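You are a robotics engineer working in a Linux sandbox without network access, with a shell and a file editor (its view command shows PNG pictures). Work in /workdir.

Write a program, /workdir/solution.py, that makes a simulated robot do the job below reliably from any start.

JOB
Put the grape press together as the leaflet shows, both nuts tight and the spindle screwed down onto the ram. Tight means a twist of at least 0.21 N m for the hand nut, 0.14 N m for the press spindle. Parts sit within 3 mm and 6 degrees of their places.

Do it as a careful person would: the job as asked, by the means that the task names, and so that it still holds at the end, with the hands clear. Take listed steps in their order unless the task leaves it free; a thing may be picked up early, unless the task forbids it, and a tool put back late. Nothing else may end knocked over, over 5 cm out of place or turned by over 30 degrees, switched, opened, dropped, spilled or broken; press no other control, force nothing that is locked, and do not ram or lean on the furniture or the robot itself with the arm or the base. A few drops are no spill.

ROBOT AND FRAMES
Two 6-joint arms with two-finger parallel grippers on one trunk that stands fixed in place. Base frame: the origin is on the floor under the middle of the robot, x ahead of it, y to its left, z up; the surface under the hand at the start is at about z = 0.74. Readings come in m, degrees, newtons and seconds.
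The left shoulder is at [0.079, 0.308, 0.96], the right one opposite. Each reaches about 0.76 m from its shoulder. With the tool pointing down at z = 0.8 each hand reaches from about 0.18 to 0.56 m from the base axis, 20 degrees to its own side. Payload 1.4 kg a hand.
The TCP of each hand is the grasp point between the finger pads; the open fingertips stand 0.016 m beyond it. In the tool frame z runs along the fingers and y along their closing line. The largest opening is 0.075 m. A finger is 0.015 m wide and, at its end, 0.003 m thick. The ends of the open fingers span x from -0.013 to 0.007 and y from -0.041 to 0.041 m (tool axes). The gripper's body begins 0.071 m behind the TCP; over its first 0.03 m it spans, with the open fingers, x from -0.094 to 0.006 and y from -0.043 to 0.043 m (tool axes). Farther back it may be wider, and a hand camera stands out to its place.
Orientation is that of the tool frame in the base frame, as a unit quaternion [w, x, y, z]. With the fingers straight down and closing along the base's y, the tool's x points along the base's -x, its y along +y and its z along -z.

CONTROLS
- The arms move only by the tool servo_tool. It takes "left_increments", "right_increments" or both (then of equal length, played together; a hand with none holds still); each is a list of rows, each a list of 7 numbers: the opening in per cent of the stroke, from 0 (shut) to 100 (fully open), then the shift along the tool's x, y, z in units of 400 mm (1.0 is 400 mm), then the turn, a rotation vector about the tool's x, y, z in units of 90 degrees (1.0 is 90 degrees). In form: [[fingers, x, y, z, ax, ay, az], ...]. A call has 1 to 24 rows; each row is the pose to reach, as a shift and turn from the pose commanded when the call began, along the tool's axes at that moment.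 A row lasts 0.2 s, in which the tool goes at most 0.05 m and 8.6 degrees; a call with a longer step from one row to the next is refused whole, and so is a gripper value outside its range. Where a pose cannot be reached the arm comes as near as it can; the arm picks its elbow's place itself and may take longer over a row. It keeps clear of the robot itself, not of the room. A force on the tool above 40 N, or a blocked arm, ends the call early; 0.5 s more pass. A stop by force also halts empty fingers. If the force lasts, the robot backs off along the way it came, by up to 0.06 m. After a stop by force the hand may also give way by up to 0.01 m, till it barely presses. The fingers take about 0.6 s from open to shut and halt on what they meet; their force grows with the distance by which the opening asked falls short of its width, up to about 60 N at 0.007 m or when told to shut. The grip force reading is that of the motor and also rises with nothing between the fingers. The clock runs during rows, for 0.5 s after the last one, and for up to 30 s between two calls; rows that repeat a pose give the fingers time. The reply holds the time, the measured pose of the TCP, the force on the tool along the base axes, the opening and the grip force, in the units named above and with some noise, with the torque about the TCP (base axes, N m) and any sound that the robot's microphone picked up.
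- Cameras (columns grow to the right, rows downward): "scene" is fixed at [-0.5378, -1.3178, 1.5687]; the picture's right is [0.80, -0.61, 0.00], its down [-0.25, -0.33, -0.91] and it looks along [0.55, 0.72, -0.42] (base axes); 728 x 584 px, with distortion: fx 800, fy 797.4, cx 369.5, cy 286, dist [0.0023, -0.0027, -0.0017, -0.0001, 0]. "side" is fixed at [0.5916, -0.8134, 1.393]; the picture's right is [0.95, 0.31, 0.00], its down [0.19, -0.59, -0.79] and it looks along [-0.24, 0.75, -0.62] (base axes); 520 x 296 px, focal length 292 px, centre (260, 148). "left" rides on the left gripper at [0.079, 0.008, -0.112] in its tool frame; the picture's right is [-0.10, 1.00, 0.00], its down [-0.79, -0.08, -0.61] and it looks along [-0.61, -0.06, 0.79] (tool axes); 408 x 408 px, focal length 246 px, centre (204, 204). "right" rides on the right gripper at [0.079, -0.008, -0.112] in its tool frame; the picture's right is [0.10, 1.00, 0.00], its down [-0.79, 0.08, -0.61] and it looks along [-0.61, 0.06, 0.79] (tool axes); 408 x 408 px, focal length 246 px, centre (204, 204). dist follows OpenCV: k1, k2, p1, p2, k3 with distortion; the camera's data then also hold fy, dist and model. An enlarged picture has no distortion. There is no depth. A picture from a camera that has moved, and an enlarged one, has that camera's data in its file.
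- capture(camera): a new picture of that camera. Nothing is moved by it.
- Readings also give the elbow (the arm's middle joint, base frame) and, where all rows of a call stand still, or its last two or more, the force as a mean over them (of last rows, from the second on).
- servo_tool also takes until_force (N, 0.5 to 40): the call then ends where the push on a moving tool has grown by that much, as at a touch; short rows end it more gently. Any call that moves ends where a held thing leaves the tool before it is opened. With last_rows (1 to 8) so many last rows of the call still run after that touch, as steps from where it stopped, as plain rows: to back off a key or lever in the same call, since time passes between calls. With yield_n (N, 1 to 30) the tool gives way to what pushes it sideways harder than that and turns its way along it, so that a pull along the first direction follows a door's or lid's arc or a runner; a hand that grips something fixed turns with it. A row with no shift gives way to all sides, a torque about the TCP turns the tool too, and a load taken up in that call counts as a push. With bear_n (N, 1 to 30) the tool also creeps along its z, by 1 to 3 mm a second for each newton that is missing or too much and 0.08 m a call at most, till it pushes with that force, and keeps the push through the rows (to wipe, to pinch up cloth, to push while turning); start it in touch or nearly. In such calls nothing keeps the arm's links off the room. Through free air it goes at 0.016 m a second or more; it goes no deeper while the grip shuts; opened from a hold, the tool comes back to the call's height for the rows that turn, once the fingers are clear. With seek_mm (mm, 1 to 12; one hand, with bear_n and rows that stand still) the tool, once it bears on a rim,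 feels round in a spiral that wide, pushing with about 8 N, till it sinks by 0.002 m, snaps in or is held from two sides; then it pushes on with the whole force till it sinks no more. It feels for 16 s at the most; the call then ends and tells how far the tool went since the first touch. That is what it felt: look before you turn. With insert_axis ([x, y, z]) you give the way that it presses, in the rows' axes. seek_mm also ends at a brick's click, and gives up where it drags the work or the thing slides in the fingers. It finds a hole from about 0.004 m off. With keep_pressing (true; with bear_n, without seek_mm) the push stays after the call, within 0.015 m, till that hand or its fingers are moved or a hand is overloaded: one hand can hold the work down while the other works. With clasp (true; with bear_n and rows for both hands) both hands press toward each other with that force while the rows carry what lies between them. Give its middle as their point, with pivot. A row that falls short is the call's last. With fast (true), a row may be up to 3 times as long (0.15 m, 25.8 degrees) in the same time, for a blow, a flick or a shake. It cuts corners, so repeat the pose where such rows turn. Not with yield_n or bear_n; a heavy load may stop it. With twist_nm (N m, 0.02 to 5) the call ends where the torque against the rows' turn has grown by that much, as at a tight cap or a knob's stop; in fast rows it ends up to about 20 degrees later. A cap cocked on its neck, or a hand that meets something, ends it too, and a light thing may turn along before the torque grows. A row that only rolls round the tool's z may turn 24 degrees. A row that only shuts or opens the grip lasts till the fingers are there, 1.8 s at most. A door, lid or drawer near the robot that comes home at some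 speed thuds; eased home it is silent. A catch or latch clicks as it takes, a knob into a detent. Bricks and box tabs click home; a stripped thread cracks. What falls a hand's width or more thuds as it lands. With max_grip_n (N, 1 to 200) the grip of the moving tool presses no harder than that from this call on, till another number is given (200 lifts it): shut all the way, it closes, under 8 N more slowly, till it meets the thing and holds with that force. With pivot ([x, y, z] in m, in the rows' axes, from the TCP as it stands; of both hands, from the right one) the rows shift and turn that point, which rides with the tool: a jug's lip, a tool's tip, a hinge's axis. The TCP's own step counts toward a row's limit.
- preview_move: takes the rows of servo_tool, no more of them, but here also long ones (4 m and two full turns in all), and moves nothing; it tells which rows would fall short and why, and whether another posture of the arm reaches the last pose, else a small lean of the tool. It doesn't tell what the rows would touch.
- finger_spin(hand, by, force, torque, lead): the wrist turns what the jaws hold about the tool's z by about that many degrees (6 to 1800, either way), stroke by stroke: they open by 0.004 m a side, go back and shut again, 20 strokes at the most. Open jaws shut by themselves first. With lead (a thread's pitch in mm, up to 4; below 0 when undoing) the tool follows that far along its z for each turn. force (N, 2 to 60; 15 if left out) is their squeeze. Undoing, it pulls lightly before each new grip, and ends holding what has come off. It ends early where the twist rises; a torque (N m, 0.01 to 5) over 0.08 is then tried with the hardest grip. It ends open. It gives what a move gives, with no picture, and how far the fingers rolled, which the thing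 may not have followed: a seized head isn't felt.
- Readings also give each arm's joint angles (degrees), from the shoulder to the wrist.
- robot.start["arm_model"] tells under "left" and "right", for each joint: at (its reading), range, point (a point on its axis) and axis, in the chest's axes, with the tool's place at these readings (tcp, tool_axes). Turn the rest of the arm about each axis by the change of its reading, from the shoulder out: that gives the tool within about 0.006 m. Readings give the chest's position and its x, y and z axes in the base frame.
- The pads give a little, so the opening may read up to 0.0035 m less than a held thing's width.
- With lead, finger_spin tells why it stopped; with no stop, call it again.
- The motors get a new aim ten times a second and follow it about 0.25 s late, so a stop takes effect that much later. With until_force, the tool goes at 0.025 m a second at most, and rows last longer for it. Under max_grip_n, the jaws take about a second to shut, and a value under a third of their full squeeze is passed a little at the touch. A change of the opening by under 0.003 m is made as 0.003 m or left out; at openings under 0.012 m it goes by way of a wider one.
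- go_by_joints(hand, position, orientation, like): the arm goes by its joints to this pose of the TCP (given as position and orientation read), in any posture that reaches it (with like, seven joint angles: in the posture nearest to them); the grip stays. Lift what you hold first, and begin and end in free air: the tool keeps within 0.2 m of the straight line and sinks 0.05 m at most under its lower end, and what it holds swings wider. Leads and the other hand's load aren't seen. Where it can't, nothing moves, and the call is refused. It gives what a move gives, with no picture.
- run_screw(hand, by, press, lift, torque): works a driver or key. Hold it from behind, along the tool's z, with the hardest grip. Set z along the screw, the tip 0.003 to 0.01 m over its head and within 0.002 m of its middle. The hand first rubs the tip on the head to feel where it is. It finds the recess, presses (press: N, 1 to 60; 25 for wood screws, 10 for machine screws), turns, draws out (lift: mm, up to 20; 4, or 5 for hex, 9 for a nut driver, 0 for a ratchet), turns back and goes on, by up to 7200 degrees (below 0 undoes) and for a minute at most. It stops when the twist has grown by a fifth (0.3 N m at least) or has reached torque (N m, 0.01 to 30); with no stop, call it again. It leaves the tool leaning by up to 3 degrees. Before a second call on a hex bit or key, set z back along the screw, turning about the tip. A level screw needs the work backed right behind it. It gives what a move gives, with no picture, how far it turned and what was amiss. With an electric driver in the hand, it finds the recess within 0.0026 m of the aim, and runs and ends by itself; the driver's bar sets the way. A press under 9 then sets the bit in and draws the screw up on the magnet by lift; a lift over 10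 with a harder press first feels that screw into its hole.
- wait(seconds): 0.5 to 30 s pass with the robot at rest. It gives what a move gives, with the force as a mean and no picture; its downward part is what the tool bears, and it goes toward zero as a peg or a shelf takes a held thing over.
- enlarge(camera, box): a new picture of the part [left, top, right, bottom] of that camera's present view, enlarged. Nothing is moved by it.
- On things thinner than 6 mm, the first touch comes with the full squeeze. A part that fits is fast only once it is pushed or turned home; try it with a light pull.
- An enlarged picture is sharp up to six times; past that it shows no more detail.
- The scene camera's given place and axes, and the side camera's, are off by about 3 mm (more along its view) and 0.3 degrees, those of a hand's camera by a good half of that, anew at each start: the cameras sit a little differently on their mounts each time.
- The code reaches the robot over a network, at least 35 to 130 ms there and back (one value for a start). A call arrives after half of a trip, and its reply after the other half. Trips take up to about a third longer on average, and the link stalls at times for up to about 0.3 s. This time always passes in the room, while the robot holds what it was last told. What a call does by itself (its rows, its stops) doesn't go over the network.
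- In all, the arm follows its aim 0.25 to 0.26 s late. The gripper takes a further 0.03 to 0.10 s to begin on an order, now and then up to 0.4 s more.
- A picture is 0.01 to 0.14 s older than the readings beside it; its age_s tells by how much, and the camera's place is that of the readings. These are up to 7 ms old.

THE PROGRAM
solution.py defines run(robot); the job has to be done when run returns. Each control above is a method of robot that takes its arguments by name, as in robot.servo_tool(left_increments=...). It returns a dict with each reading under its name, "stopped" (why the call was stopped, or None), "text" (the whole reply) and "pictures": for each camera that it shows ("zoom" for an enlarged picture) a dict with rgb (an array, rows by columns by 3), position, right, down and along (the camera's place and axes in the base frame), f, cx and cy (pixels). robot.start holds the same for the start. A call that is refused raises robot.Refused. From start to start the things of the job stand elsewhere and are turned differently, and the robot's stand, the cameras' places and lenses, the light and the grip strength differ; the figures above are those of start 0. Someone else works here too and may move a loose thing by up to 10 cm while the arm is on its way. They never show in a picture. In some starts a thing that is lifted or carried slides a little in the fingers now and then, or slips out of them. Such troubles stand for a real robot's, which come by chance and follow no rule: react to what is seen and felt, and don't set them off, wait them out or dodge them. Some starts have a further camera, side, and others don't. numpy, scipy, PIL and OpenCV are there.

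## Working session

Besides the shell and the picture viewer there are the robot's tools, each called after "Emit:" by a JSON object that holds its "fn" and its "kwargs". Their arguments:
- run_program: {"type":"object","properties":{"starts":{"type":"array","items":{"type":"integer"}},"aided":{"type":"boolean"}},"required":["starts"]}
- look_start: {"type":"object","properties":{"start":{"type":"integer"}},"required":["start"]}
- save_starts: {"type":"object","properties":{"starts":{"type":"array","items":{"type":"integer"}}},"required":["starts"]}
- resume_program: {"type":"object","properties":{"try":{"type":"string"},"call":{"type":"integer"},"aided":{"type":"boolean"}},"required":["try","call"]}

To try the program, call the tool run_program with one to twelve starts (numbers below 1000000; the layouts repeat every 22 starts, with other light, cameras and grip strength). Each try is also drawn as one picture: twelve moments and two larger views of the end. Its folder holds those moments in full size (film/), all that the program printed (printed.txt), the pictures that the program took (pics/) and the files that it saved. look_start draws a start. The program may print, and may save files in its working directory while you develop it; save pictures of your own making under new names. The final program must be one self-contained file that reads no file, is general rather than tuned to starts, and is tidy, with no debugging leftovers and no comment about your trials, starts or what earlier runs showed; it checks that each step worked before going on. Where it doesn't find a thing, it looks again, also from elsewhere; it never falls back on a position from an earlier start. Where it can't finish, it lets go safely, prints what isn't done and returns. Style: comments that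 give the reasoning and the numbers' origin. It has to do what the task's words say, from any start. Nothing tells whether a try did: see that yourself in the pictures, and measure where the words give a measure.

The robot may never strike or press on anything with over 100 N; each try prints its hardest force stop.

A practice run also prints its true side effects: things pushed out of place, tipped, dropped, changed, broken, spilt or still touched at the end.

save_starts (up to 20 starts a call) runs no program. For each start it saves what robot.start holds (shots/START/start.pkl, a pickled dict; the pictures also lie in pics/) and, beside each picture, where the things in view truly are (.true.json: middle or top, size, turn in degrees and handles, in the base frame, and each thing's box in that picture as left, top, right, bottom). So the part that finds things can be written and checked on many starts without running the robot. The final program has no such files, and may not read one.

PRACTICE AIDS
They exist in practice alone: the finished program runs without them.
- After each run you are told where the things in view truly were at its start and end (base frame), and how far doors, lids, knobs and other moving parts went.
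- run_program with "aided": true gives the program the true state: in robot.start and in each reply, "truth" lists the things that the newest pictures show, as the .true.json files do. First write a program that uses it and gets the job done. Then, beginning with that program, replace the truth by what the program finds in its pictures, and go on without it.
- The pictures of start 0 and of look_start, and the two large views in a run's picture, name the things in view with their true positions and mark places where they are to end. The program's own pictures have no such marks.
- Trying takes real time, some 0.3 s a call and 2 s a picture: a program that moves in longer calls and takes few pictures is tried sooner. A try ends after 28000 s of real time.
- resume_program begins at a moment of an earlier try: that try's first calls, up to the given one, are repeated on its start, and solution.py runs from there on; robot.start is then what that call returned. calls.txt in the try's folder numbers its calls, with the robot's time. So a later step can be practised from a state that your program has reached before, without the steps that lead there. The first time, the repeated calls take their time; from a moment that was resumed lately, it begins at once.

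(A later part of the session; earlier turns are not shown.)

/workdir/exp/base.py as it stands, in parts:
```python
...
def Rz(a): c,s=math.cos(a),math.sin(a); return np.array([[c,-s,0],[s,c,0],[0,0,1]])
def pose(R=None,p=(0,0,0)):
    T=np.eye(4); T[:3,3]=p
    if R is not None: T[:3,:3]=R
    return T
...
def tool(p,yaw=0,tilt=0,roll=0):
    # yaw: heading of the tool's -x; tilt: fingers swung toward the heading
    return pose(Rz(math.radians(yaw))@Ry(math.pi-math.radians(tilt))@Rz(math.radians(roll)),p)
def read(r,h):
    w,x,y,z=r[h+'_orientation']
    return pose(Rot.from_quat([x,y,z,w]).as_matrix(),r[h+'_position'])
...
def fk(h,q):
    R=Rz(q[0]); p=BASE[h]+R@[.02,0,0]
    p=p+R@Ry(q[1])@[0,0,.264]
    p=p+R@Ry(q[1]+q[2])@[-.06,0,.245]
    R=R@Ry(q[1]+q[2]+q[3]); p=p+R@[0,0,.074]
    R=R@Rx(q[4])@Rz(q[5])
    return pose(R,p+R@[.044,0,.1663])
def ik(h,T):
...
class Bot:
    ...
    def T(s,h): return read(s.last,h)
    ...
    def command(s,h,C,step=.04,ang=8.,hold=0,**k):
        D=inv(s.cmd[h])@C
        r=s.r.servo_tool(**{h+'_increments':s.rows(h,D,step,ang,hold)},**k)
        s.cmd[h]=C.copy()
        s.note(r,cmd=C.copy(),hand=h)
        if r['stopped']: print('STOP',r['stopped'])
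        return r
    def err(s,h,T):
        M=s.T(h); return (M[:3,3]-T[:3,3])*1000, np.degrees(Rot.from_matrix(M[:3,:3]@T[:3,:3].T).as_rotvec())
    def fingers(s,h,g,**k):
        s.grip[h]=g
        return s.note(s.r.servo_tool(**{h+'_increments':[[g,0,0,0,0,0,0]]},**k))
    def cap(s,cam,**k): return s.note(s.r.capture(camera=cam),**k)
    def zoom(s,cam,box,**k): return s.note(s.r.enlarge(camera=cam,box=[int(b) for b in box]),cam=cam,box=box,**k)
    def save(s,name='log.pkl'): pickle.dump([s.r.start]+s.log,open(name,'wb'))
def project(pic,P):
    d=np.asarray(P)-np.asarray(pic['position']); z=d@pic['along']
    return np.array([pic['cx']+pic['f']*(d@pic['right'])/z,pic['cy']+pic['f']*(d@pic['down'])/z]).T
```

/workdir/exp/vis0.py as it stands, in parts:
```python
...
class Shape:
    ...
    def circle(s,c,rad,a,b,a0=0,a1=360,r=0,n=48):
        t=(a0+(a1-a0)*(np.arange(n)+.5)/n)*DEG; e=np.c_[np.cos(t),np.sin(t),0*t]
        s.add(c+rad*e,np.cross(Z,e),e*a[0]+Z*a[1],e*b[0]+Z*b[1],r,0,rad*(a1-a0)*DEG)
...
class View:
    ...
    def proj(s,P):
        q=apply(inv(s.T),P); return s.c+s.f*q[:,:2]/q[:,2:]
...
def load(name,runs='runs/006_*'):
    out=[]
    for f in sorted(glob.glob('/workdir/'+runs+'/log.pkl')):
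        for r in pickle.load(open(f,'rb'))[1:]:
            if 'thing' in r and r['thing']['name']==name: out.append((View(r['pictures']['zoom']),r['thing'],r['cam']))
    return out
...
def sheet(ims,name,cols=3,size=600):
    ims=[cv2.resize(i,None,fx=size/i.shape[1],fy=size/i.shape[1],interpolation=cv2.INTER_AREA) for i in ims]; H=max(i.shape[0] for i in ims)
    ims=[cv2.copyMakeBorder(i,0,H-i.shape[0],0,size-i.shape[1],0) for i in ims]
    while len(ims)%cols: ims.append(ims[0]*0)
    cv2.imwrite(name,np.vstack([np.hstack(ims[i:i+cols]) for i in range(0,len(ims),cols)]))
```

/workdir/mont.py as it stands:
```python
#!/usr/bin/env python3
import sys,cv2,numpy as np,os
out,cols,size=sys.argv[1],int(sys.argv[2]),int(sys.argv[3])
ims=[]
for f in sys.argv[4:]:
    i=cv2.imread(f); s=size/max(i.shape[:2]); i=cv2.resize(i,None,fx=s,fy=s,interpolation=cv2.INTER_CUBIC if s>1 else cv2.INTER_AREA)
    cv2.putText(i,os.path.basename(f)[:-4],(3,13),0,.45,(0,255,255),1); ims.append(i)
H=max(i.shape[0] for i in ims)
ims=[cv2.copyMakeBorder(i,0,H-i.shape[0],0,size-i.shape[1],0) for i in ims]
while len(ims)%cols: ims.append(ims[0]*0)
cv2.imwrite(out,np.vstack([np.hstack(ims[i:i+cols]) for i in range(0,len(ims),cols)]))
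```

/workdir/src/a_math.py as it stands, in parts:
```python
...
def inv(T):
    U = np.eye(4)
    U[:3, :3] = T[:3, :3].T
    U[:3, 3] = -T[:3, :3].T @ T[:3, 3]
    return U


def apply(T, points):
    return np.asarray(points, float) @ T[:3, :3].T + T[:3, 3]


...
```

```bash
cd /workdir; cat runs/008_start2/out.txt
```

```text
at [-0.5  2.   2.1] [0. 0. 0.] [-0.39  0.37 -0.04  0.02 -0.05  0.48] [-1.8, -0.8, 0.2]
wait [-0.3  1.9  2.1] [0. 0. 0.] [-0.37  0.33  0.02 -0.01 -0.05  0.5 ] [-1.7, -0.5, -0.1]
wait [-0.2  1.9  2.1] [0. 0. 0.] [-0.32  0.44 -0.14  0.17  0.05  0.43] [-2.2, -0.1, -0.1]
x [1.7 1.5 2.4] [2. 0. 0.] [-0.35  0.34  0.06 -0.08 -0.16  0.39] [-2.1, -0.8, -1.2]
x [3.6 1.6 1.9] [4. 0. 0.] [-0.35  0.36 -0.08  0.05 -0.16  0.28] [-2.3, 0.0, 0.2]
x [5.2 1.2 2.8] [6. 0. 0.] [-0.26  0.63 -0.29  0.12 -0.06  0.25] [-0.8, 0.1, -0.2]
x [7.1 1.6 2. ] [8. 0. 0.] [-0.36  0.48 -0.27  0.11 -0.16  0.16] [-2.0, 0.4, -1.7]
x [9.2 1.6 2.5] [10.  0.  0.] [-0.3   0.61 -0.33  0.18 -0.06  0.1 ] [-3.5, -0.8, 0.0]
x [9.6 1.7 2.7] [8. 0. 0.] [-0.23 -0.01  0.71 -0.24 -0.06  0.17] [-0.6, 0.4, 0.5]
x [ 6.3  1.1 -0.3] [6. 0. 0.] [-0.21 -0.42  0.56 -0.39 -0.08  0.19] [0.4, 0.1, 0.3]
x [ 3.8  0.2 -2.6] [4. 0. 0.] [-0.12 -0.89  0.68 -0.62 -0.12  0.28] [2.1, 0.8, 0.0]
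x [ 1.8 -0.3 -3.4] [2. 0. 0.] [-0.05 -0.98  0.62 -0.58 -0.1   0.35] [2.4, 0.4, 0.0]
x [-0.1 -0.7 -3.8] [0. 0. 0.] [ 0.04 -0.84  0.32 -0.29 -0.01  0.45] [2.5, 0.9, 0.4]
x [-1.7 -0.6 -4.1] [-2.  0.  0.] [ 0.05 -0.95  0.41 -0.28 -0.    0.45] [1.4, 0.7, 0.8]
x [-3.4 -0.5 -3.2] [-4.  0.  0.] [ 0.04 -1.01  0.71 -0.51 -0.    0.45] [0.3, 0.1, 0.6]
x [-5.  -1.1 -3.6] [-6.  0.  0.] [ 0.15 -1.07  0.71 -0.45 -0.    0.44] [1.5, 0.0, 2.2]
x [-5.2 -1.1 -3.8] [-4.  0.  0.] [ 0.08 -0.67  0.01 -0.27  0.01  0.36] [1.0, -0.8, -0.3]
x [-4.  -0.6 -2.6] [-2.  0.  0.] [-0.04 -0.13 -0.49  0.04 -0.03  0.25] [-0.7, -0.2, -1.4]
x [-0.3 -0.5  0.6] [0. 0. 0.] [ 0.02  0.36 -0.38  0.26 -0.03  0.2 ] [-1.9, -0.4, 0.1]
y [-0.2  1.2  1. ] [0. 2. 0.] [ 0.09  0.49 -0.49  0.35  0.07  0.38] [-1.5, -0.4, -0.4]
y [0.  2.  1.8] [0. 4. 0.] [ 0.27  0.54 -0.38  0.2   0.06  0.44] [-2.4, -1.3, -0.5]
y [0.4 3.8 2.3] [0. 6. 0.] [ 0.3   0.7  -0.49  0.37  0.03  0.47] [0.3, 0.1, -0.2]
y [-0.4  5.6  2. ] [0. 8. 0.] [ 0.3   0.79 -0.72  0.4   0.04  0.47] [-1.9, -0.1, -0.5]
y [0.1 7.9 2.1] [ 0. 10.  0.] [ 0.29  0.65 -0.48  0.3   0.04  0.35] [-2.0, -0.9, -1.1]
y [0.6 7.4 2.2] [0. 8. 0.] [ 0.11  0.54 -0.26  0.3   0.02  0.17] [-0.2, 0.2, 0.1]
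y [0.8 6.7 2.1] [0. 6. 0.] [-0.05  0.4  -0.06  0.24  0.03 -0.1 ] [-1.3, -0.6, -0.2]
y [1.3 6.1 2.1] [0. 4. 0.] [-0.21  0.18  0.29  0.11  0.03 -0.28] [0.3, -0.3, -0.3]
y [1.5 4.7 2. ] [0. 2. 0.] [-0.27  0.09  0.41  0.08  0.03 -0.45] [0.5, 0.7, -1.1]
y [1.7 2.9 2. ] [0. 0. 0.] [-0.29  0.03  0.51  0.05  0.03 -0.47] [0.5, -0.2, -0.3]
y [2.  0.5 1.3] [ 0. -2.  0.] [-0.21 -0.26  0.77 -0.15  0.07 -0.39] [0.7, 1.3, 0.3]
y [ 1.4 -2.5  0.8] [ 0. -4.  0.] [-0.14 -0.19  0.52 -0.1  -0.03 -0.32] [1.0, 1.1, -0.3]
y [ 1.8 -3.8  0.7] [ 0. -6.  0.] [-0.22 -0.33  0.72 -0.16 -0.03 -0.4 ] [1.1, 0.7, 0.0]
y [ 1.  -3.7  0. ] [ 0. -4.  0.] [ 0.01 -0.26  0.42 -0.15 -0.   -0.17] [0.7, 0.7, 0.1]
y [ 0.5 -3.  -0.2] [ 0. -2.  0.] [ 0.16 -0.06  0.05  0.01  0.    0.09] [0.4, 0.2, 1.2]
y [ 0.5 -1.9 -0.2] [0. 0. 0.] [ 0.28  0.   -0.05  0.05  0.    0.22] [1.0, -0.1, 0.1]
z [ 0.1 -1.9  0. ] [0. 0. 2.] [ 0.27 -0.04 -0.42  0.34  0.02  0.21] [-0.2, -0.4, -0.9]
z [-0.5 -2.1  1.5] [0. 0. 4.] [ 0.27 -0.12 -0.44  0.22  0.05  0.33] [-1.6, -1.4, -0.6]
z [-0.6 -2.   3.4] [0. 0. 6.] [ 0.25  0.02 -0.67  0.42  0.03  0.31] [-0.8, -0.6, 0.0]
z [ 0.7 -1.5  6.9] [0. 0. 8.] [ 0.22 -0.07 -0.13  0.21  0.    0.28] [-1.2, -0.2, -1.6]
z [ 0.2 -1.7  7.5] [ 0.  0. 10.] [ 0.23 -0.06 -0.49  0.44  0.02  0.29] [-0.6, -1.3, 0.1]
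z [ 0.6 -1.5  7.6] [0. 0. 8.] [ 0.21 -0.05 -0.02  0.06  0.    0.27] [-0.6, 0.1, -0.8]
z [ 1.  -1.7  7.4] [0. 0. 6.] [ 0.25 -0.    0.35 -0.23 -0.02  0.31] [0.1, -0.4, 0.2]
z [ 0.3 -1.7  5.1] [0. 0. 4.] [ 0.24 -0.08  0.35 -0.39  0.02  0.3 ] [0.8, 0.7, 0.0]
z [ 0.  -1.7  3. ] [0. 0. 2.] [ 0.23 -0.12  0.38 -0.48  0.03  0.29] [1.1, -0.7, 0.8]
z [-0.5 -1.6  0.8] [0. 0. 0.] [ 0.2  -0.01  0.15 -0.37  0.03  0.26] [0.6, 0.2, -0.7]
z [-0.3 -1.7 -1.3] [ 0.  0. -2.] [ 0.22 -0.05  0.19 -0.37  0.03  0.28] [1.4, 0.8, 0.3]
z [ 0.7 -1.3 -2.6] [ 0.  0. -4.] [ 0.18  0.06  0.25 -0.19 -0.02  0.25] [1.2, 0.6, 0.8]
z [ 0.5 -1.4 -3.6] [ 0.  0. -6.] [ 0.2   0.01  0.54 -0.54  0.    0.26] [0.4, 0.0, 0.8]
z [ 0.1 -1.5 -3.4] [ 0.  0. -4.] [ 0.2  -0.04  0.18 -0.25  0.02  0.26] [-0.4, -0.3, -0.5]
z [-0.1 -1.4 -3.2] [ 0.  0. -2.] [ 0.18 -0.02 -0.26  0.17  0.02  0.24] [-0.1, -0.5, -0.5]
z [-0.4 -1.2 -2.4] [0. 0. 0.] [ 0.15 -0.09 -0.44  0.31  0.03  0.21] [-0.9, 0.3, 0.0]
```

```bash
cd /workdir/exp; cat > m_hand.py <<'E'
from vis0 import *
L=pickle.load(open('../runs/008_start2/log.pkl','rb')); ims=[]
for r in L[1:]:
    if 'tool' not in r: continue
    v=View(r['pictures']['zoom']); T=r['tool'].copy(); T[:3,3]*=1000; im=v.rgb[...,::-1].copy(); im=np.clip(im.astype(float)**.6*9,0,255).astype('u1')
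    e=apply(inv(T),v.T[:3,3]); print(e)
    ax=0 if abs(e[1])>abs(e[0]) else 1
    for z in range(-260,41,20):
        for a in range(-100,101,20):
            p=np.array([0.,0,z]); p[ax]=a; u=v.proj(apply(T,[p]))[0]; cv2.circle(im,tuple(u.round().astype(int)),2,(0,0,255) if a==0 or z%100==0 else (0,255,0),-1)
    ims.append(im)
sheet([ims[i] for i in (0,2,4)],'/workdir/mine/m.png',3,728)
E
python3 m_hand.py
```

```text
[-603.65  117.43 -154.09]
[-517.07 -327.03 -157.33]
[-134.57 -596.51 -156.72]
[ 330.72 -516.04 -163.23]
[ 597.31 -131.53 -162.75]
```

View /workdir/mine/m.png

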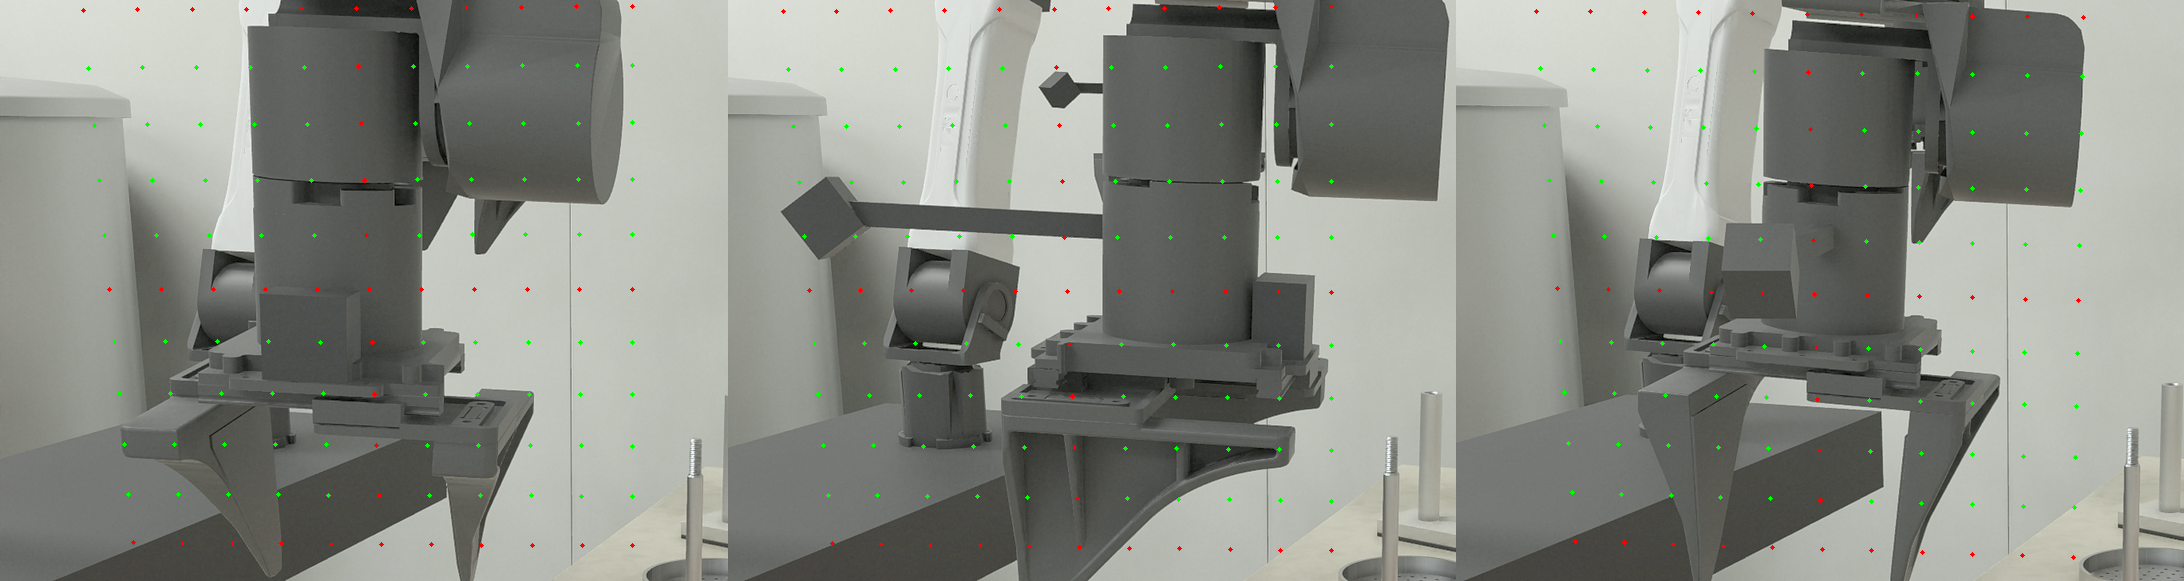

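```bash
cd /workdir/exp; cat > m_fing.py <<'E'
from vis0 import *
import base
from scipy.optimize import minimize
D=[]
for f in ('007_start26','007_start4'):
  L=pickle.load(open(f'../runs/{f}/log.pkl','rb'))
  for r in L[1:]:
    if 'left_position' in r and 'grip' not in r: prev=r
    if 'grip' not in r: continue
    h=r['h']; v=View(r['pictures'][h]); M=base.read(prev,h); M[:3,3]*=1000; v.T=inv(M)@v.T
    im=v.rgb.astype(float); ref=np.percentile(im.mean(2)[:170],75)
    m=(im.mean(2)<.5*ref)&(im[...,0]<1.35*im[...,1]+3)
    D.append((v,prev[h+'_opening']*500,m,h))
    if r['grip']==100: print(h,v.T.round(4).tolist(),r['grip'],prev[h+'_opening'])
    else: print(r['grip'],prev[h+'_opening'],end='; ')
# sections of a finger: z, x front, x back, inner y, outer y front, outer y back
S0=np.array([[16,3,-6,0,2,2],[0,7,-18,0.3,5,4],[-20,9,-38,1,12,6],[-52,12,-60,2,26,15.]])
def render(S,v,o,k=1):
    m=np.zeros((408*k,408*k),'u1')
    for sg in(-1,1):
        for a,b in zip(S,S[1:]):
            P=np.array([(x,sg*(o+y),s[0]) for s in(a,b) for x,y in((s[1],s[3]),(s[2],s[3]),(s[1],s[4]),(s[2],s[5]))])
            cv2.fillConvexPoly(m,cv2.convexHull(((v.proj(P)+.5)*k*16-8).round().astype('i4')),255,cv2.LINE_AA,4)
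    return m/255.
def cost(x):
    S=S0+np.c_[np.zeros(4),x.reshape(4,5)]; S[0,0]=16
    return sum(np.abs(render(S,v,o)-m)[150:262,60:350].sum() for v,o,m,h in D[:10])+(x*x).sum()*1.5
x=np.zeros(20); c=cost(x)
for st in(3,2,1,1,.5,.5):
  for rep in range(2):
    for i in range(20):
        for s in(st,-st):
            while True:
                y=x.copy(); y[i]+=s; cc=cost(y)
                if cc<c: x,c=y,cc
                else: break
S=S0+np.c_[np.zeros(4),x.reshape(4,5)]; print(S,c)
ims=[]
for v,o,m,h in [D[i] for i in(4,2,9,8)]:
    im=cv2.resize(v.rgb[...,::-1],None,fx=3,fy=3,interpolation=cv2.INTER_CUBIC); cs,_=cv2.findContours((render(S,v,o,3)>.5).astype('u1'),1,1); cv2.drawContours(im,cs,-1,(0,255,0),1); ims.append(im[400:1000])
sheet(ims,'/workdir/mine/m.png',2,900)
E
python3 m_fing.py
```

```text
70 0.053; 40 0.03; 15 0.011; 0 0.0; left [[-0.0974, -0.7884, -0.6074, 78.8288], [0.9952, -0.0768, -0.06, 7.3258], [0.0006, -0.6103, 0.7921, -111.7903], [0.0, 0.0, 0.0, 1.0]] 100 0.075
70 0.053; 40 0.03; 15 0.011; 0 0.0; right [[0.095, -0.7873, -0.6092, 79.4374], [0.9955, 0.0743, 0.0593, -7.4167], [-0.0014, -0.6121, 0.7908, -112.8889], [0.0, 0.0, 0.0, 1.0]] 100 0.0745
70 0.053; 40 0.0299; 15 0.0111; 0 0.0; left [[-0.0974, -0.7868, -0.6095, 79.0177], [0.9952, -0.0779, -0.0584, 7.3032], [-0.0015, -0.6123, 0.7906, -111.3805], [0.0, 0.0, 0.0, 1.0]] 100 0.075
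70 0.053; 40 0.0299; 15 0.0111; 0 0.0; right [[0.0969, -0.7865, -0.6099, 78.5698], [0.9953, 0.0758, 0.0603, -7.9759], [-0.0011, -0.6129, 0.7902, -112.8684], [0.0, 0.0, 0.0, 1.0]] 100 0.075
[[ 16.    6.   -5.    1.    2.    2. ]
 [  0.    6.5 -14.5   0.3   4.5   4. ]
 [-20.    8.  -32.5   1.5   9.5   6. ]
 [-52.    6.  -60.    2.   24.   16. ]] 20471.110784313725
```

View /workdir/mine/m.png

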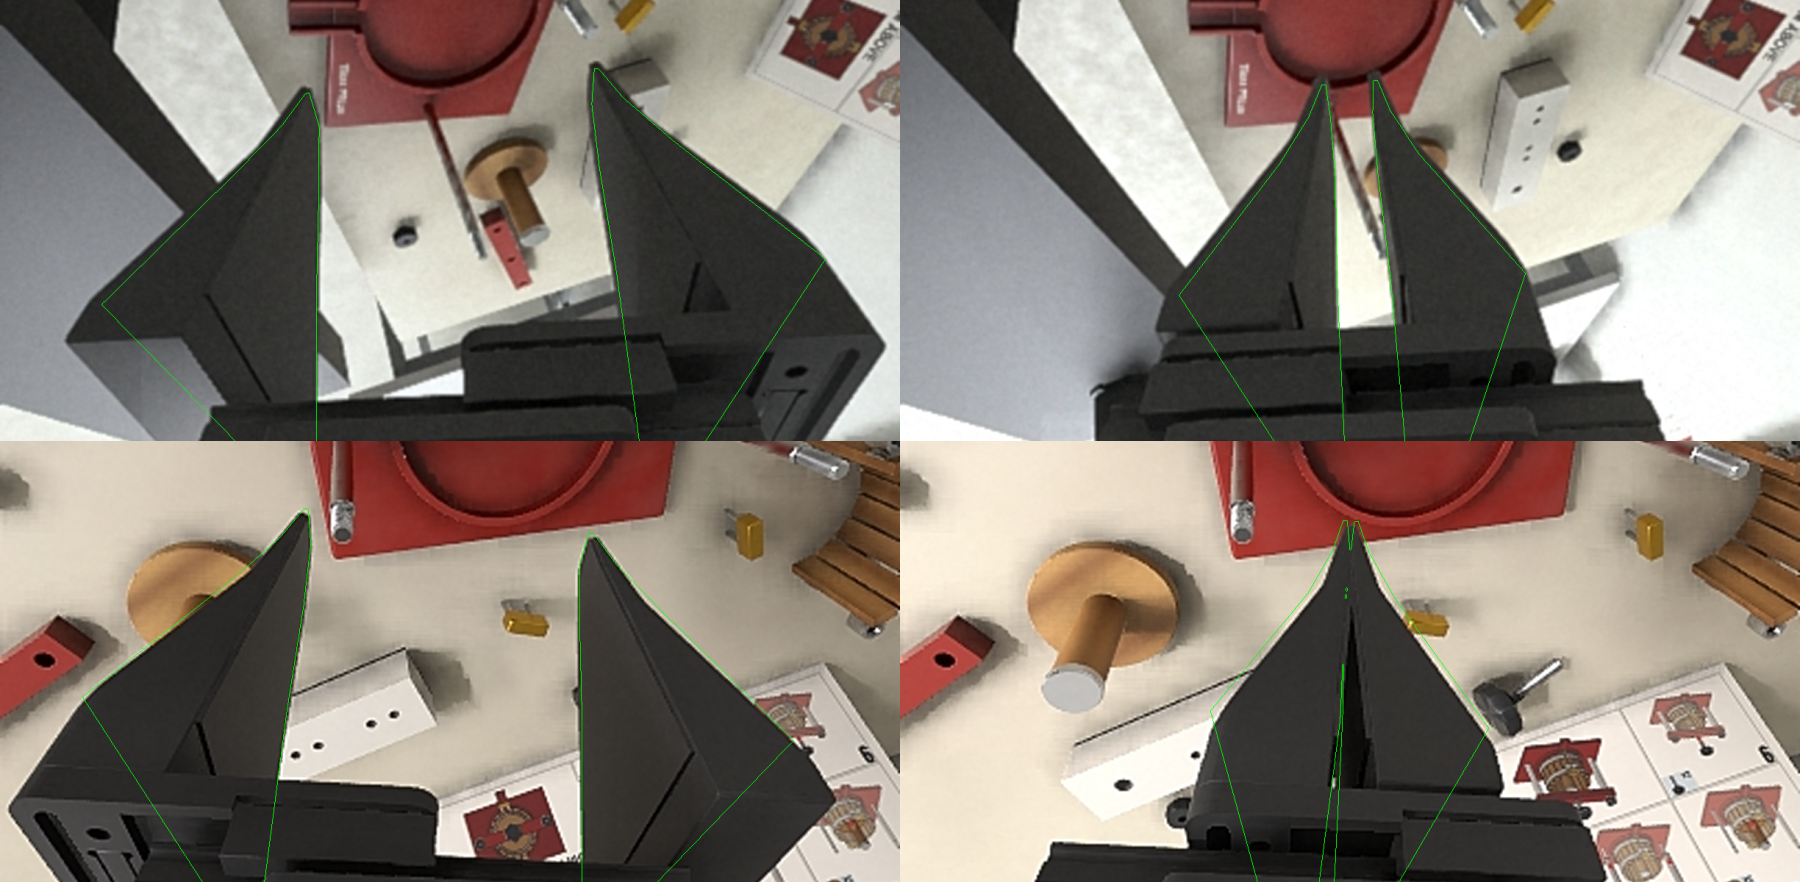

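```bash
cd /workdir; cat > exp/e5.py <<'E'
def run(robot):
    b=Bot(robot); h='left'
    t=[t for t in robot.start['truth'] if t['name']=='press pan'][0]
    P=pose(Rz(math.radians(t['yaw'])),[*t['centre'][:2],.74])@pose(None,[0,.014,0])
    p=(P@[0,-.100,.028,1])[:3]; yaw=t['yaw']+90
    b.grip[h]=70
    b.command(h,tool([p[0],p[1],.98],yaw)); b.command(h,tool(p+[0,0,.04],yaw)); b.command(h,tool(p,yaw),step=.01); b.cap(h)
    print(b.err(h,tool(p,yaw)))
    r=b.fingers(h,0); print(r[h+'_opening'],r[h+'_grasp_force'])
    for k in range(1,9):
        r=b.command(h,tool(p+[-.015*k,0,0],yaw),step=.005); print(k,b.err(h,tool(p+[-.015*k,0,0],yaw))[0],r[h+'_ft_force'])
    p=b.T(h)[:3,3]
    for k in range(1,4):
        r=b.command(h,tool(p+[0,0,.012*k],yaw),step=.005); print(k,b.err(h,tool(p,yaw))[0],r[h+'_ft_force'])
    b.command(h,tool(p,yaw),step=.005)
    b.fingers(h,70); b.command(h,tool([p[0],p[1],.98],yaw)); b.cap('scene')
E
cat exp/base.py exp/e5.py > solution.py
```

```text
(no output)
```

Emit:
{"fn": "run_program", "kwargs": {"starts": [6], "aided": true}}

```text
start 6: the program ran to its end; ended at 28 s after 20 calls; force stops 0; side effects: none; picture: runs/009_start6/film.png
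truly, at the start (base frame, m): press pan middle [0.479, 0.235, 0.825], turned -86.0 degrees; strainer dish middle [0.307, 0.454, 0.748], turned 169.0 degrees; basket half middle [0.566, 0.623, 0.782], turned 127.0 degrees; basket half middle [0.547, 0.455, 0.782], turned 85.0 degrees; brass staple middle [0.373, -0.256, 0.759], turned -19.0 degrees; spacer tube middle [0.289, 0.565, 0.812], turned -88.0 degrees; brass staple middle [0.498, -0.237, 0.759], turned -116.0 degrees; spacer tube middle [0.359, 0.568, 0.812], turned -88.0 degrees; press ram middle [0.382, -0.017, 0.79], turned 81.0 degrees; crossbar middle [0.269, -0.09, 0.751], turned -86.0 degrees; hand nut middle [0.435, -0.155, 0.749], turned -55.0 degrees; hand nut middle [0.495, 0.023, 0.749], turned 30.0 degrees; press spindle middle [0.575, -0.209, 0.781], turned -126.0 degrees; spacer holder middle [0.324, 0.567, 0.765], turned -88.0 degrees
truly, at the end (base frame, m): press pan middle [0.452, 0.234, 0.825], turned -85.0 degrees; strainer dish middle [0.307, 0.454, 0.748], turned 169.0 degrees; basket half middle [0.566, 0.623, 0.782], turned 127.0 degrees; basket half middle [0.547, 0.455, 0.782], turned 85.0 degrees; brass staple middle [0.373, -0.256, 0.759], turned -19.0 degrees; spacer tube middle [0.289, 0.565, 0.812], turned -88.0 degrees; brass staple middle [0.498, -0.237, 0.759], turned -116.0 degrees; spacer tube middle [0.359, 0.568, 0.812], turned -88.0 degrees; press ram middle [0.382, -0.017, 0.79], turned 81.0 degrees; crossbar middle [0.269, -0.09, 0.751], turned -86.0 degrees; hand nut middle [0.435, -0.155, 0.749], turned -55.0 degrees; hand nut middle [0.495, 0.023, 0.749], turned 30.0 degrees; press spindle middle [0.575, -0.209, 0.781], turned -126.0 degrees; spacer holder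 middle [0.324, 0.567, 0.765], turned -88.0 degrees; press parts holder middle [0.538, -0.12, 0.76], turned -91.0 degrees
(array([2.8905, 0.1991, 5.2   ]), array([-0.4383, -0.5889, -0.2161]))
0.0277 51.9
1 [16.4905 -1.7009  5.1   ] [2.8, -0.7, 4.1]
2 [29.6905 -1.6009  4.8   ] [4.8, -0.8, 4.2]
3 [43.0905 -2.4009  4.6   ] [6.7, 0.6, 3.0]
4 [56.7905 -2.8009  4.6   ] [9.9, -0.6, 0.5]
5 [70.3905 -3.0009  4.1   ] [10.5, -0.2, -0.6]
6 [83.0905 -3.6009  4.1   ] [12.8, 1.1, 0.2]
7 [88.6905 -5.1009  4.3   ] [12.6, 0.7, 1.0]
8 [90.5905 -6.3009  4.5   ] [14.0, -0.6, -0.7]
1 [2.3 1.9 3.5] [-1.3, 0.5, -8.1]
2 [2.7 1.8 5.7] [0.6, 0.6, -12.6]
3 [ 3.9  1.9 10.8] [2.1, -0.6, -12.8]
STOP stopped in row 6 (left hand): the held thing left the tool; the commanded pose is now the measured one
```

```bash
cd /workdir; cat > exp/e5.py <<'E'
def run(robot):
    b=Bot(robot); h='left'
    t=[t for t in robot.start['truth'] if t['name']=='press pan'][0]
    P=pose(Rz(math.radians(t['yaw'])),[*t['centre'][:2],.74])@pose(None,[0,.014,0])
    p=(P@[0,-.100,.022,1])[:3]; yaw=t['yaw']+90
    b.grip[h]=70
    b.command(h,tool([p[0],p[1],.98],yaw)); b.command(h,tool(p+[0,0,.04],yaw)); b.command(h,tool(p,yaw),step=.01)
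    r=b.fingers(h,0); T0=b.T(h); off=np.zeros(6)
    for k in range(1,22):
        T=T0.copy(); T[0,3]-=min(.09,.01*k); T[2,3]+=.003; q=ik(h,T); off+=.6*(q-ik(h,b.T(h)))
        r=b.command(h,fk(h,q+off),step=.01,ang=3)
        if k%3==0: print(k,*b.err(h,T),r[h+'_ft_force'],r[h+'_ft_torque'],np.degrees(off).round(1))
    b.command(h,b.T(h),step=.02)
    b.fingers(h,70); b.command(h,tool([p[0],p[1],.98],yaw))
E
cat exp/base.py exp/e5.py > solution.py
```

```text
(no output)
```

Emit:
{"fn": "run_program", "kwargs": {"starts": [6], "aided": true}}

```text
start 6: the program ran to its end; ended at 33 s after 28 calls; force stops 0; side effects: none; picture: runs/010_start6/film.png
truly, at the start (base frame, m): press pan middle [0.479, 0.235, 0.825], turned -86.0 degrees; strainer dish middle [0.307, 0.454, 0.748], turned 169.0 degrees; basket half middle [0.566, 0.623, 0.782], turned 127.0 degrees; basket half middle [0.547, 0.455, 0.782], turned 85.0 degrees; brass staple middle [0.373, -0.256, 0.759], turned -19.0 degrees; spacer tube middle [0.289, 0.565, 0.812], turned -88.0 degrees; brass staple middle [0.498, -0.237, 0.759], turned -116.0 degrees; spacer tube middle [0.359, 0.568, 0.812], turned -88.0 degrees; press ram middle [0.382, -0.017, 0.79], turned 81.0 degrees; crossbar middle [0.269, -0.09, 0.751], turned -86.0 degrees; hand nut middle [0.435, -0.155, 0.749], turned -55.0 degrees; hand nut middle [0.495, 0.023, 0.749], turned 30.0 degrees; press spindle middle [0.575, -0.209, 0.781], turned -126.0 degrees; spacer holder middle [0.324, 0.567, 0.765], turned -88.0 degrees
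truly, at the end (base frame, m): press pan middle [0.371, 0.24, 0.825], turned -84.0 degrees; strainer dish middle [0.307, 0.454, 0.748], turned 169.0 degrees; basket half middle [0.566, 0.623, 0.782], turned 127.0 degrees; basket half middle [0.547, 0.455, 0.782], turned 85.0 degrees; brass staple middle [0.373, -0.256, 0.759], turned -19.0 degrees; spacer tube middle [0.289, 0.565, 0.812], turned -88.0 degrees; brass staple middle [0.498, -0.237, 0.759], turned -116.0 degrees; spacer tube middle [0.359, 0.568, 0.812], turned -88.0 degrees; press ram middle [0.382, -0.017, 0.79], turned 81.0 degrees; crossbar middle [0.269, -0.09, 0.751], turned -86.0 degrees; hand nut middle [0.435, -0.155, 0.749], turned -55.0 degrees; hand nut middle [0.495, 0.023, 0.749], turned 30.0 degrees; press spindle middle [0.575, -0.209, 0.781], turned -126.0 degrees; spacer holder middle [0.324, 0.567, 0.765], turned -88.0 degrees; press leaflet middle [0.805, 0.219, 0.873], turned -88.0 degrees; press parts holder middle [0.538, -0.12, 0.76], turned -91.0 degrees
3 [24.8 -1.6 -2.4] [-0.0214 -7.9209 -0.5106] [10.6, -1.7, -6.9] [0.5, 0.2, -0.18] [-0.5 -2.6  4.1  2.9  0.7 -1.2]
6 [ 6.5 -1.8 -0.7] [-0.3655 -3.6764  0.254 ] [12.7, -1.9, -11.2] [0.36, -0.17, -0.38] [-0.7 -2.9  5.2 15.3  3.3 -2.6]
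9 [-23.6   0.9   1.2] [-0.3159  3.0919  0.667 ] [8.2, 0.0, -9.5] [-0.18, -0.04, -0.25] [-0.8 -2.5  4.7 16.6  2.8 -1.9]
12 [-21.2   1.6   1.4] [0.3358 4.4843 0.6628] [3.0, -0.8, -11.1] [-0.18, -0.03, 0.12] [-0.4 -0.6  0.6 12.7  1.3 -0.1]
15 [-19.9   2.    1.1] [0.4564 4.2583 0.6654] [-1.6, 0.1, -9.0] [-0.22, -0.12, 0.23] [-0.2 -0.7 -0.7  6.3 -0.   1.2]
18 [-17.1   2.5   0.5] [0.5809 3.917  0.5542] [-6.0, -0.3, -8.9] [-0.15, -0.04, 0.49] [ 0.1 -0.9 -2.   0.4 -0.8  2.6]
21 [-16.    2.2   0.4] [0.4771 3.569  0.3265] [-7.8, -0.2, -6.2] [-0.05, 0.06, 0.65] [-0.  -1.5 -2.7 -5.3 -1.4  3.5]
```

```bash
cd /workdir/exp; python3 - <<'E'
import json,glob,pickle
for f in sorted(glob.glob('../shots/*/pics/*.true.json')):
    for t in json.load(open(f))['things']:
        if t['name']=='press leaflet': print(f[9:],t)
L=pickle.load(open('../runs/007_start4/log.pkl','rb')); print([k for k in L[4] if k!='text'], L[4]['text'][:300])
E
cat > e6.py <<'E'
def run(robot):
    b=Bot(robot); pic=robot.start['pictures']['scene']; c=np.array([.732,-.046,.873])
    b.command('left',tool([.1,.6,1.0],70,0))
    b.command('right',tool([.45,-.08,1.05],20,30)); b.cap('right',k=1)
    b.command('right',tool([.45,-.08,1.03],0,45)); b.cap('right',k=1); b.zoom('right',[80,0,328,248],k=1)
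    b.command('right',tool([.45,-.42,.95],0,0))
    b.command('right',tool([.46,-.42,.84],-20,0)); b.cap('right',k=2)
    p=b.log[-1]['pictures']['right']
    for q in([.432,-.363,.75],[.426,-.438,.757]):
        uv=project(p,q); w=45 if q[1]>-.4 else 75; uv=np.clip(uv,w,408-w); b.zoom('right',[uv[0]-w,uv[1]-w,uv[0]+w,uv[1]+w],k=2)
    b.command('right',tool([.25,-.55,1.0],-50,0))
    uv=project(pic,c); b.zoom('scene',[uv[0]-170,uv[1]-136,uv[0]+170,uv[1]+136],k=3)
    b.save()
E
cd ..; cat exp/base.py exp/e6.py > solution.py
```

```text
12/pics/000_left.true.json {'name': 'press leaflet', 'centre': [0.672, 0.204, 0.873], 'size': [0.42, 0.193, 0.265], 'yaw': -86.0, 'tilt': 0, 'foot_top_z': [0.74, 1.005], 'box': [72, 200, 377, 408]}
12/pics/000_right.true.json {'name': 'press leaflet', 'centre': [0.672, 0.204, 0.873], 'size': [0.42, 0.193, 0.265], 'yaw': -86.0, 'tilt': 0, 'foot_top_z': [0.74, 1.005], 'box': [205, 236, 408, 408]}
12/pics/000_scene.true.json {'name': 'press leaflet', 'centre': [0.672, 0.204, 0.873], 'size': [0.42, 0.193, 0.265], 'yaw': -86.0, 'tilt': 0, 'foot_top_z': [0.74, 1.005], 'box': [560, 179, 731, 388]}
12/pics/000_side.true.json {'name': 'press leaflet', 'centre': [0.672, 0.204, 0.873], 'size': [0.42, 0.193, 0.265], 'yaw': -86.0, 'tilt': 0, 'foot_top_z': [0.74, 1.005], 'box': [64, 35, 224, 177]}
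15/pics/000_left.true.json {'name': 'press leaflet', 'centre': [0.525, 0.68, 0.873], 'size': [0.42, 0.193, 0.265], 'yaw': -41.0, 'tilt': 0, 'foot_top_z': [0.74, 1.005], 'box': [245, 113, 408, 408]}
15/pics/000_right.true.json {'name': 'press leaflet', 'centre': [0.525, 0.68, 0.873], 'size': [0.42, 0.193, 0.265], 'yaw': -41.0, 'tilt': 0, 'foot_top_z': [0.74, 1.005]}
15/pics/000_scene.true.json {'name': 'press leaflet', 'centre': [0.525, 0.68, 0.873], 'size': [0.42, 0.193, 0.265], 'yaw': -41.0, 'tilt': 0, 'foot_top_z': [0.74, 1.005], 'box': [562, 166, 749, 359]}
15/pics/000_side.true.json {'name': 'press leaflet', 'centre': [0.525, 0.68, 0.873], 'size': [0.42, 0.193, 0.265], 'yaw': -41.0, 'tilt': 0, 'foot_top_z': [0.74, 1.005], 'box': [105, 53, 219, 167]}
32/pics/000_left.true.json {'name': 'press leaflet', 'centre': [0.72, -0.018, 0.873], 'size': [0.42, 0.193, 0.265], 'yaw': -86.0, 'tilt': 0, 'foot_top_z': [0.74, 1.005], 'box': [0, 254, 96, 408]}
32/pics/000_right.true.json {'name': 'press leaflet', 'centre': [0.72, -0.018, 0.873], 'size': [0.42, 0.193, 0.265], 'yaw': -86.0, 'tilt': 0, 'foot_top_z': [0.74, 1.005], 'box': [125, 257, 361, 408]}
32/pics/000_scene.true.json {'name': 'press leaflet', 'centre': [0.72, -0.018, 0.873], 'size': [0.42, 0.193, 0.265], 'yaw': -86.0, 'tilt': 0, 'foot_top_z': [0.74, 1.005], 'box': [429, 108, 671, 342]}
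32/pics/000_side.true.json {'name': 'press leaflet', 'centre': [0.72, -0.018, 0.873], 'size': [0.42, 0.193, 0.265], 'yaw': -86.0, 'tilt': 0, 'foot_top_z': [0.74, 1.005], 'box': [277, 102, 347, 178]}
37/pics/000_left.true.json {'name': 'press leaflet', 'centre': [0.525, 0.68, 0.873], 'size': [0.42, 0.193, 0.265], 'yaw': -41.0, 'tilt': 0, 'foot_top_z': [0.74, 1.005], 'box': [194, 154, 408, 383]}
37/pics/000_right.true.json {'name': 'press leaflet', 'centre': [0.525, 0.68, 0.873], 'size': [0.42, 0.193, 0.265], 'yaw': -41.0, 'tilt': 0, 'foot_top_z': [0.74, 1.005]}
37/pics/000_scene.true.json {'name': 'press leaflet', 'centre': [0.525, 0.68, 0.873], 'size': [0.42, 0.193, 0.265], 'yaw': -41.0, 'tilt': 0, 'foot_top_z': [0.74, 1.005], 'box': [560, 144, 749, 361]}
37/pics/000_side.true.json {'name': 'press leaflet', 'centre': [0.525, 0.68, 0.873], 'size': [0.42, 0.193, 0.265], 'yaw': -41.0, 'tilt': 0, 'foot_top_z': [0.74, 1.005], 'box': [87, 51, 231, 173]}
39/pics/000_left.true.json {'name': 'press leaflet', 'centre': [0.734, 0.175, 0.873], 'size': [0.42, 0.193, 0.265], 'yaw': -91.0, 'tilt': 0, 'foot_top_z': [0.74, 1.005], 'box': [67, 232, 323, 408]}
39/pics/000_right.true.json {'name': 'press leaflet', 'centre': [0.734, 0.175, 0.873], 'size': [0.42, 0.193, 0.265], 'yaw': -91.0, 'tilt': 0, 'foot_top_z': [0.74, 1.005], 'box': [213, 252, 408, 408]}
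39/pics/000_scene.true.json {'name': 'press leaflet', 'centre': [0.734, 0.175, 0.873], 'size': [0.42, 0.193, 0.265], 'yaw': -91.0, 'tilt': 0, 'foot_top_z': [0.74, 1.005], 'box': [557, 132, 687, 370]}
39/pics/000_side.true.json {'name': 'press leaflet', 'centre': [0.734, 0.175, 0.873], 'size': [0.42, 0.193, 0.265], 'yaw': -91.0, 'tilt': 0, 'foot_top_z': [0.74, 1.005], 'box': [74, 0, 229, 171]}
['stopped', 'taken', 'truth', 'pictures', 'pan', 'h'] taken
```

Emit:
{"fn": "run_program", "kwargs": {"starts": [22], "aided": true}}

```text
start 22: the program crashed; ended at 13 s after 13 calls; force stops 0; side effects: none; picture: runs/011_start22/film.png
truly, at the start (base frame, m): press pan middle [0.465, 0.045, 0.825], turned -95.0 degrees; strainer dish middle [0.306, 0.262, 0.748], turned 113.0 degrees; basket half middle [0.606, 0.268, 0.782], turned 91.0 degrees; basket half middle [0.525, 0.382, 0.782], turned -82.0 degrees; brass staple middle [0.595, -0.315, 0.759], turned 69.0 degrees; spacer tube middle [0.31, 0.405, 0.812], turned -91.0 degrees; brass staple middle [0.5, -0.406, 0.759], turned -59.0 degrees; spacer tube middle [0.38, 0.404, 0.812], turned -91.0 degrees; press ram middle [0.425, -0.258, 0.79], turned -30.0 degrees; crossbar middle [0.26, -0.173, 0.751], turned 88.0 degrees; hand nut middle [0.432, -0.363, 0.749], turned -130.0 degrees; hand nut middle [0.32, -0.278, 0.749], turned -118.0 degrees; press spindle middle [0.426, -0.438, 0.757], turned 75.0 degrees; spacer holder middle [0.345, 0.405, 0.765], turned -91.0 degrees; press parts holder middle [0.545, -0.22, 0.76], turned -90.0 degrees
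truly, at the end (base frame, m): press pan middle [0.465, 0.045, 0.825], turned -95.0 degrees; strainer dish middle [0.306, 0.262, 0.748], turned 113.0 degrees; basket half middle [0.606, 0.268, 0.782], turned 91.0 degrees; basket half middle [0.525, 0.382, 0.782], turned -82.0 degrees; brass staple middle [0.595, -0.315, 0.759], turned 69.0 degrees; spacer tube middle [0.31, 0.405, 0.812], turned -91.0 degrees; brass staple middle [0.5, -0.406, 0.759], turned -59.0 degrees; spacer tube middle [0.38, 0.404, 0.812], turned -91.0 degrees; press ram middle [0.425, -0.258, 0.79], turned -30.0 degrees; crossbar middle [0.26, -0.173, 0.751], turned 88.0 degrees; hand nut middle [0.432, -0.363, 0.749], turned -130.0 degrees; hand nut middle [0.32, -0.278, 0.749], turned -118.0 degrees; press spindle middle [0.426, -0.438, 0.757], turned 75.0 degrees; spacer holder middle [0.345, 0.405, 0.765], turned -91.0 degrees
Traceback (most recent call last):
  File "solution.py", line 85, in run
    uv=project(pic,c); b.zoom('scene',[uv[0]-170,uv[1]-136,uv[0]+170,uv[1]+136],k=3)
                       ~~~~~~^^^^^^^^^^^^^^^^^^^^^^^^^^^^^^^^^^^^^^^^^^^^^^^^^^^^^^^
  File "solution.py", line 69, in zoom
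    def zoom(s,cam,box,**k): return s.note(s.r.enlarge(camera=cam,box=[int(b) for b in box]),cam=cam,box=box,**k)
                                           ~~~~~~~~~~~^^^^^^^^^^^^^^^^^^^^^^^^^^^^^^^^^^^^^^
Refused: 735 is not a number from 0 to 728
```

```bash
cd /workdir; ./mont.py mine/m.png 4 500 $(ls runs/011_start22/pics/*.png | tail -7)
```

```text
(no output)
```

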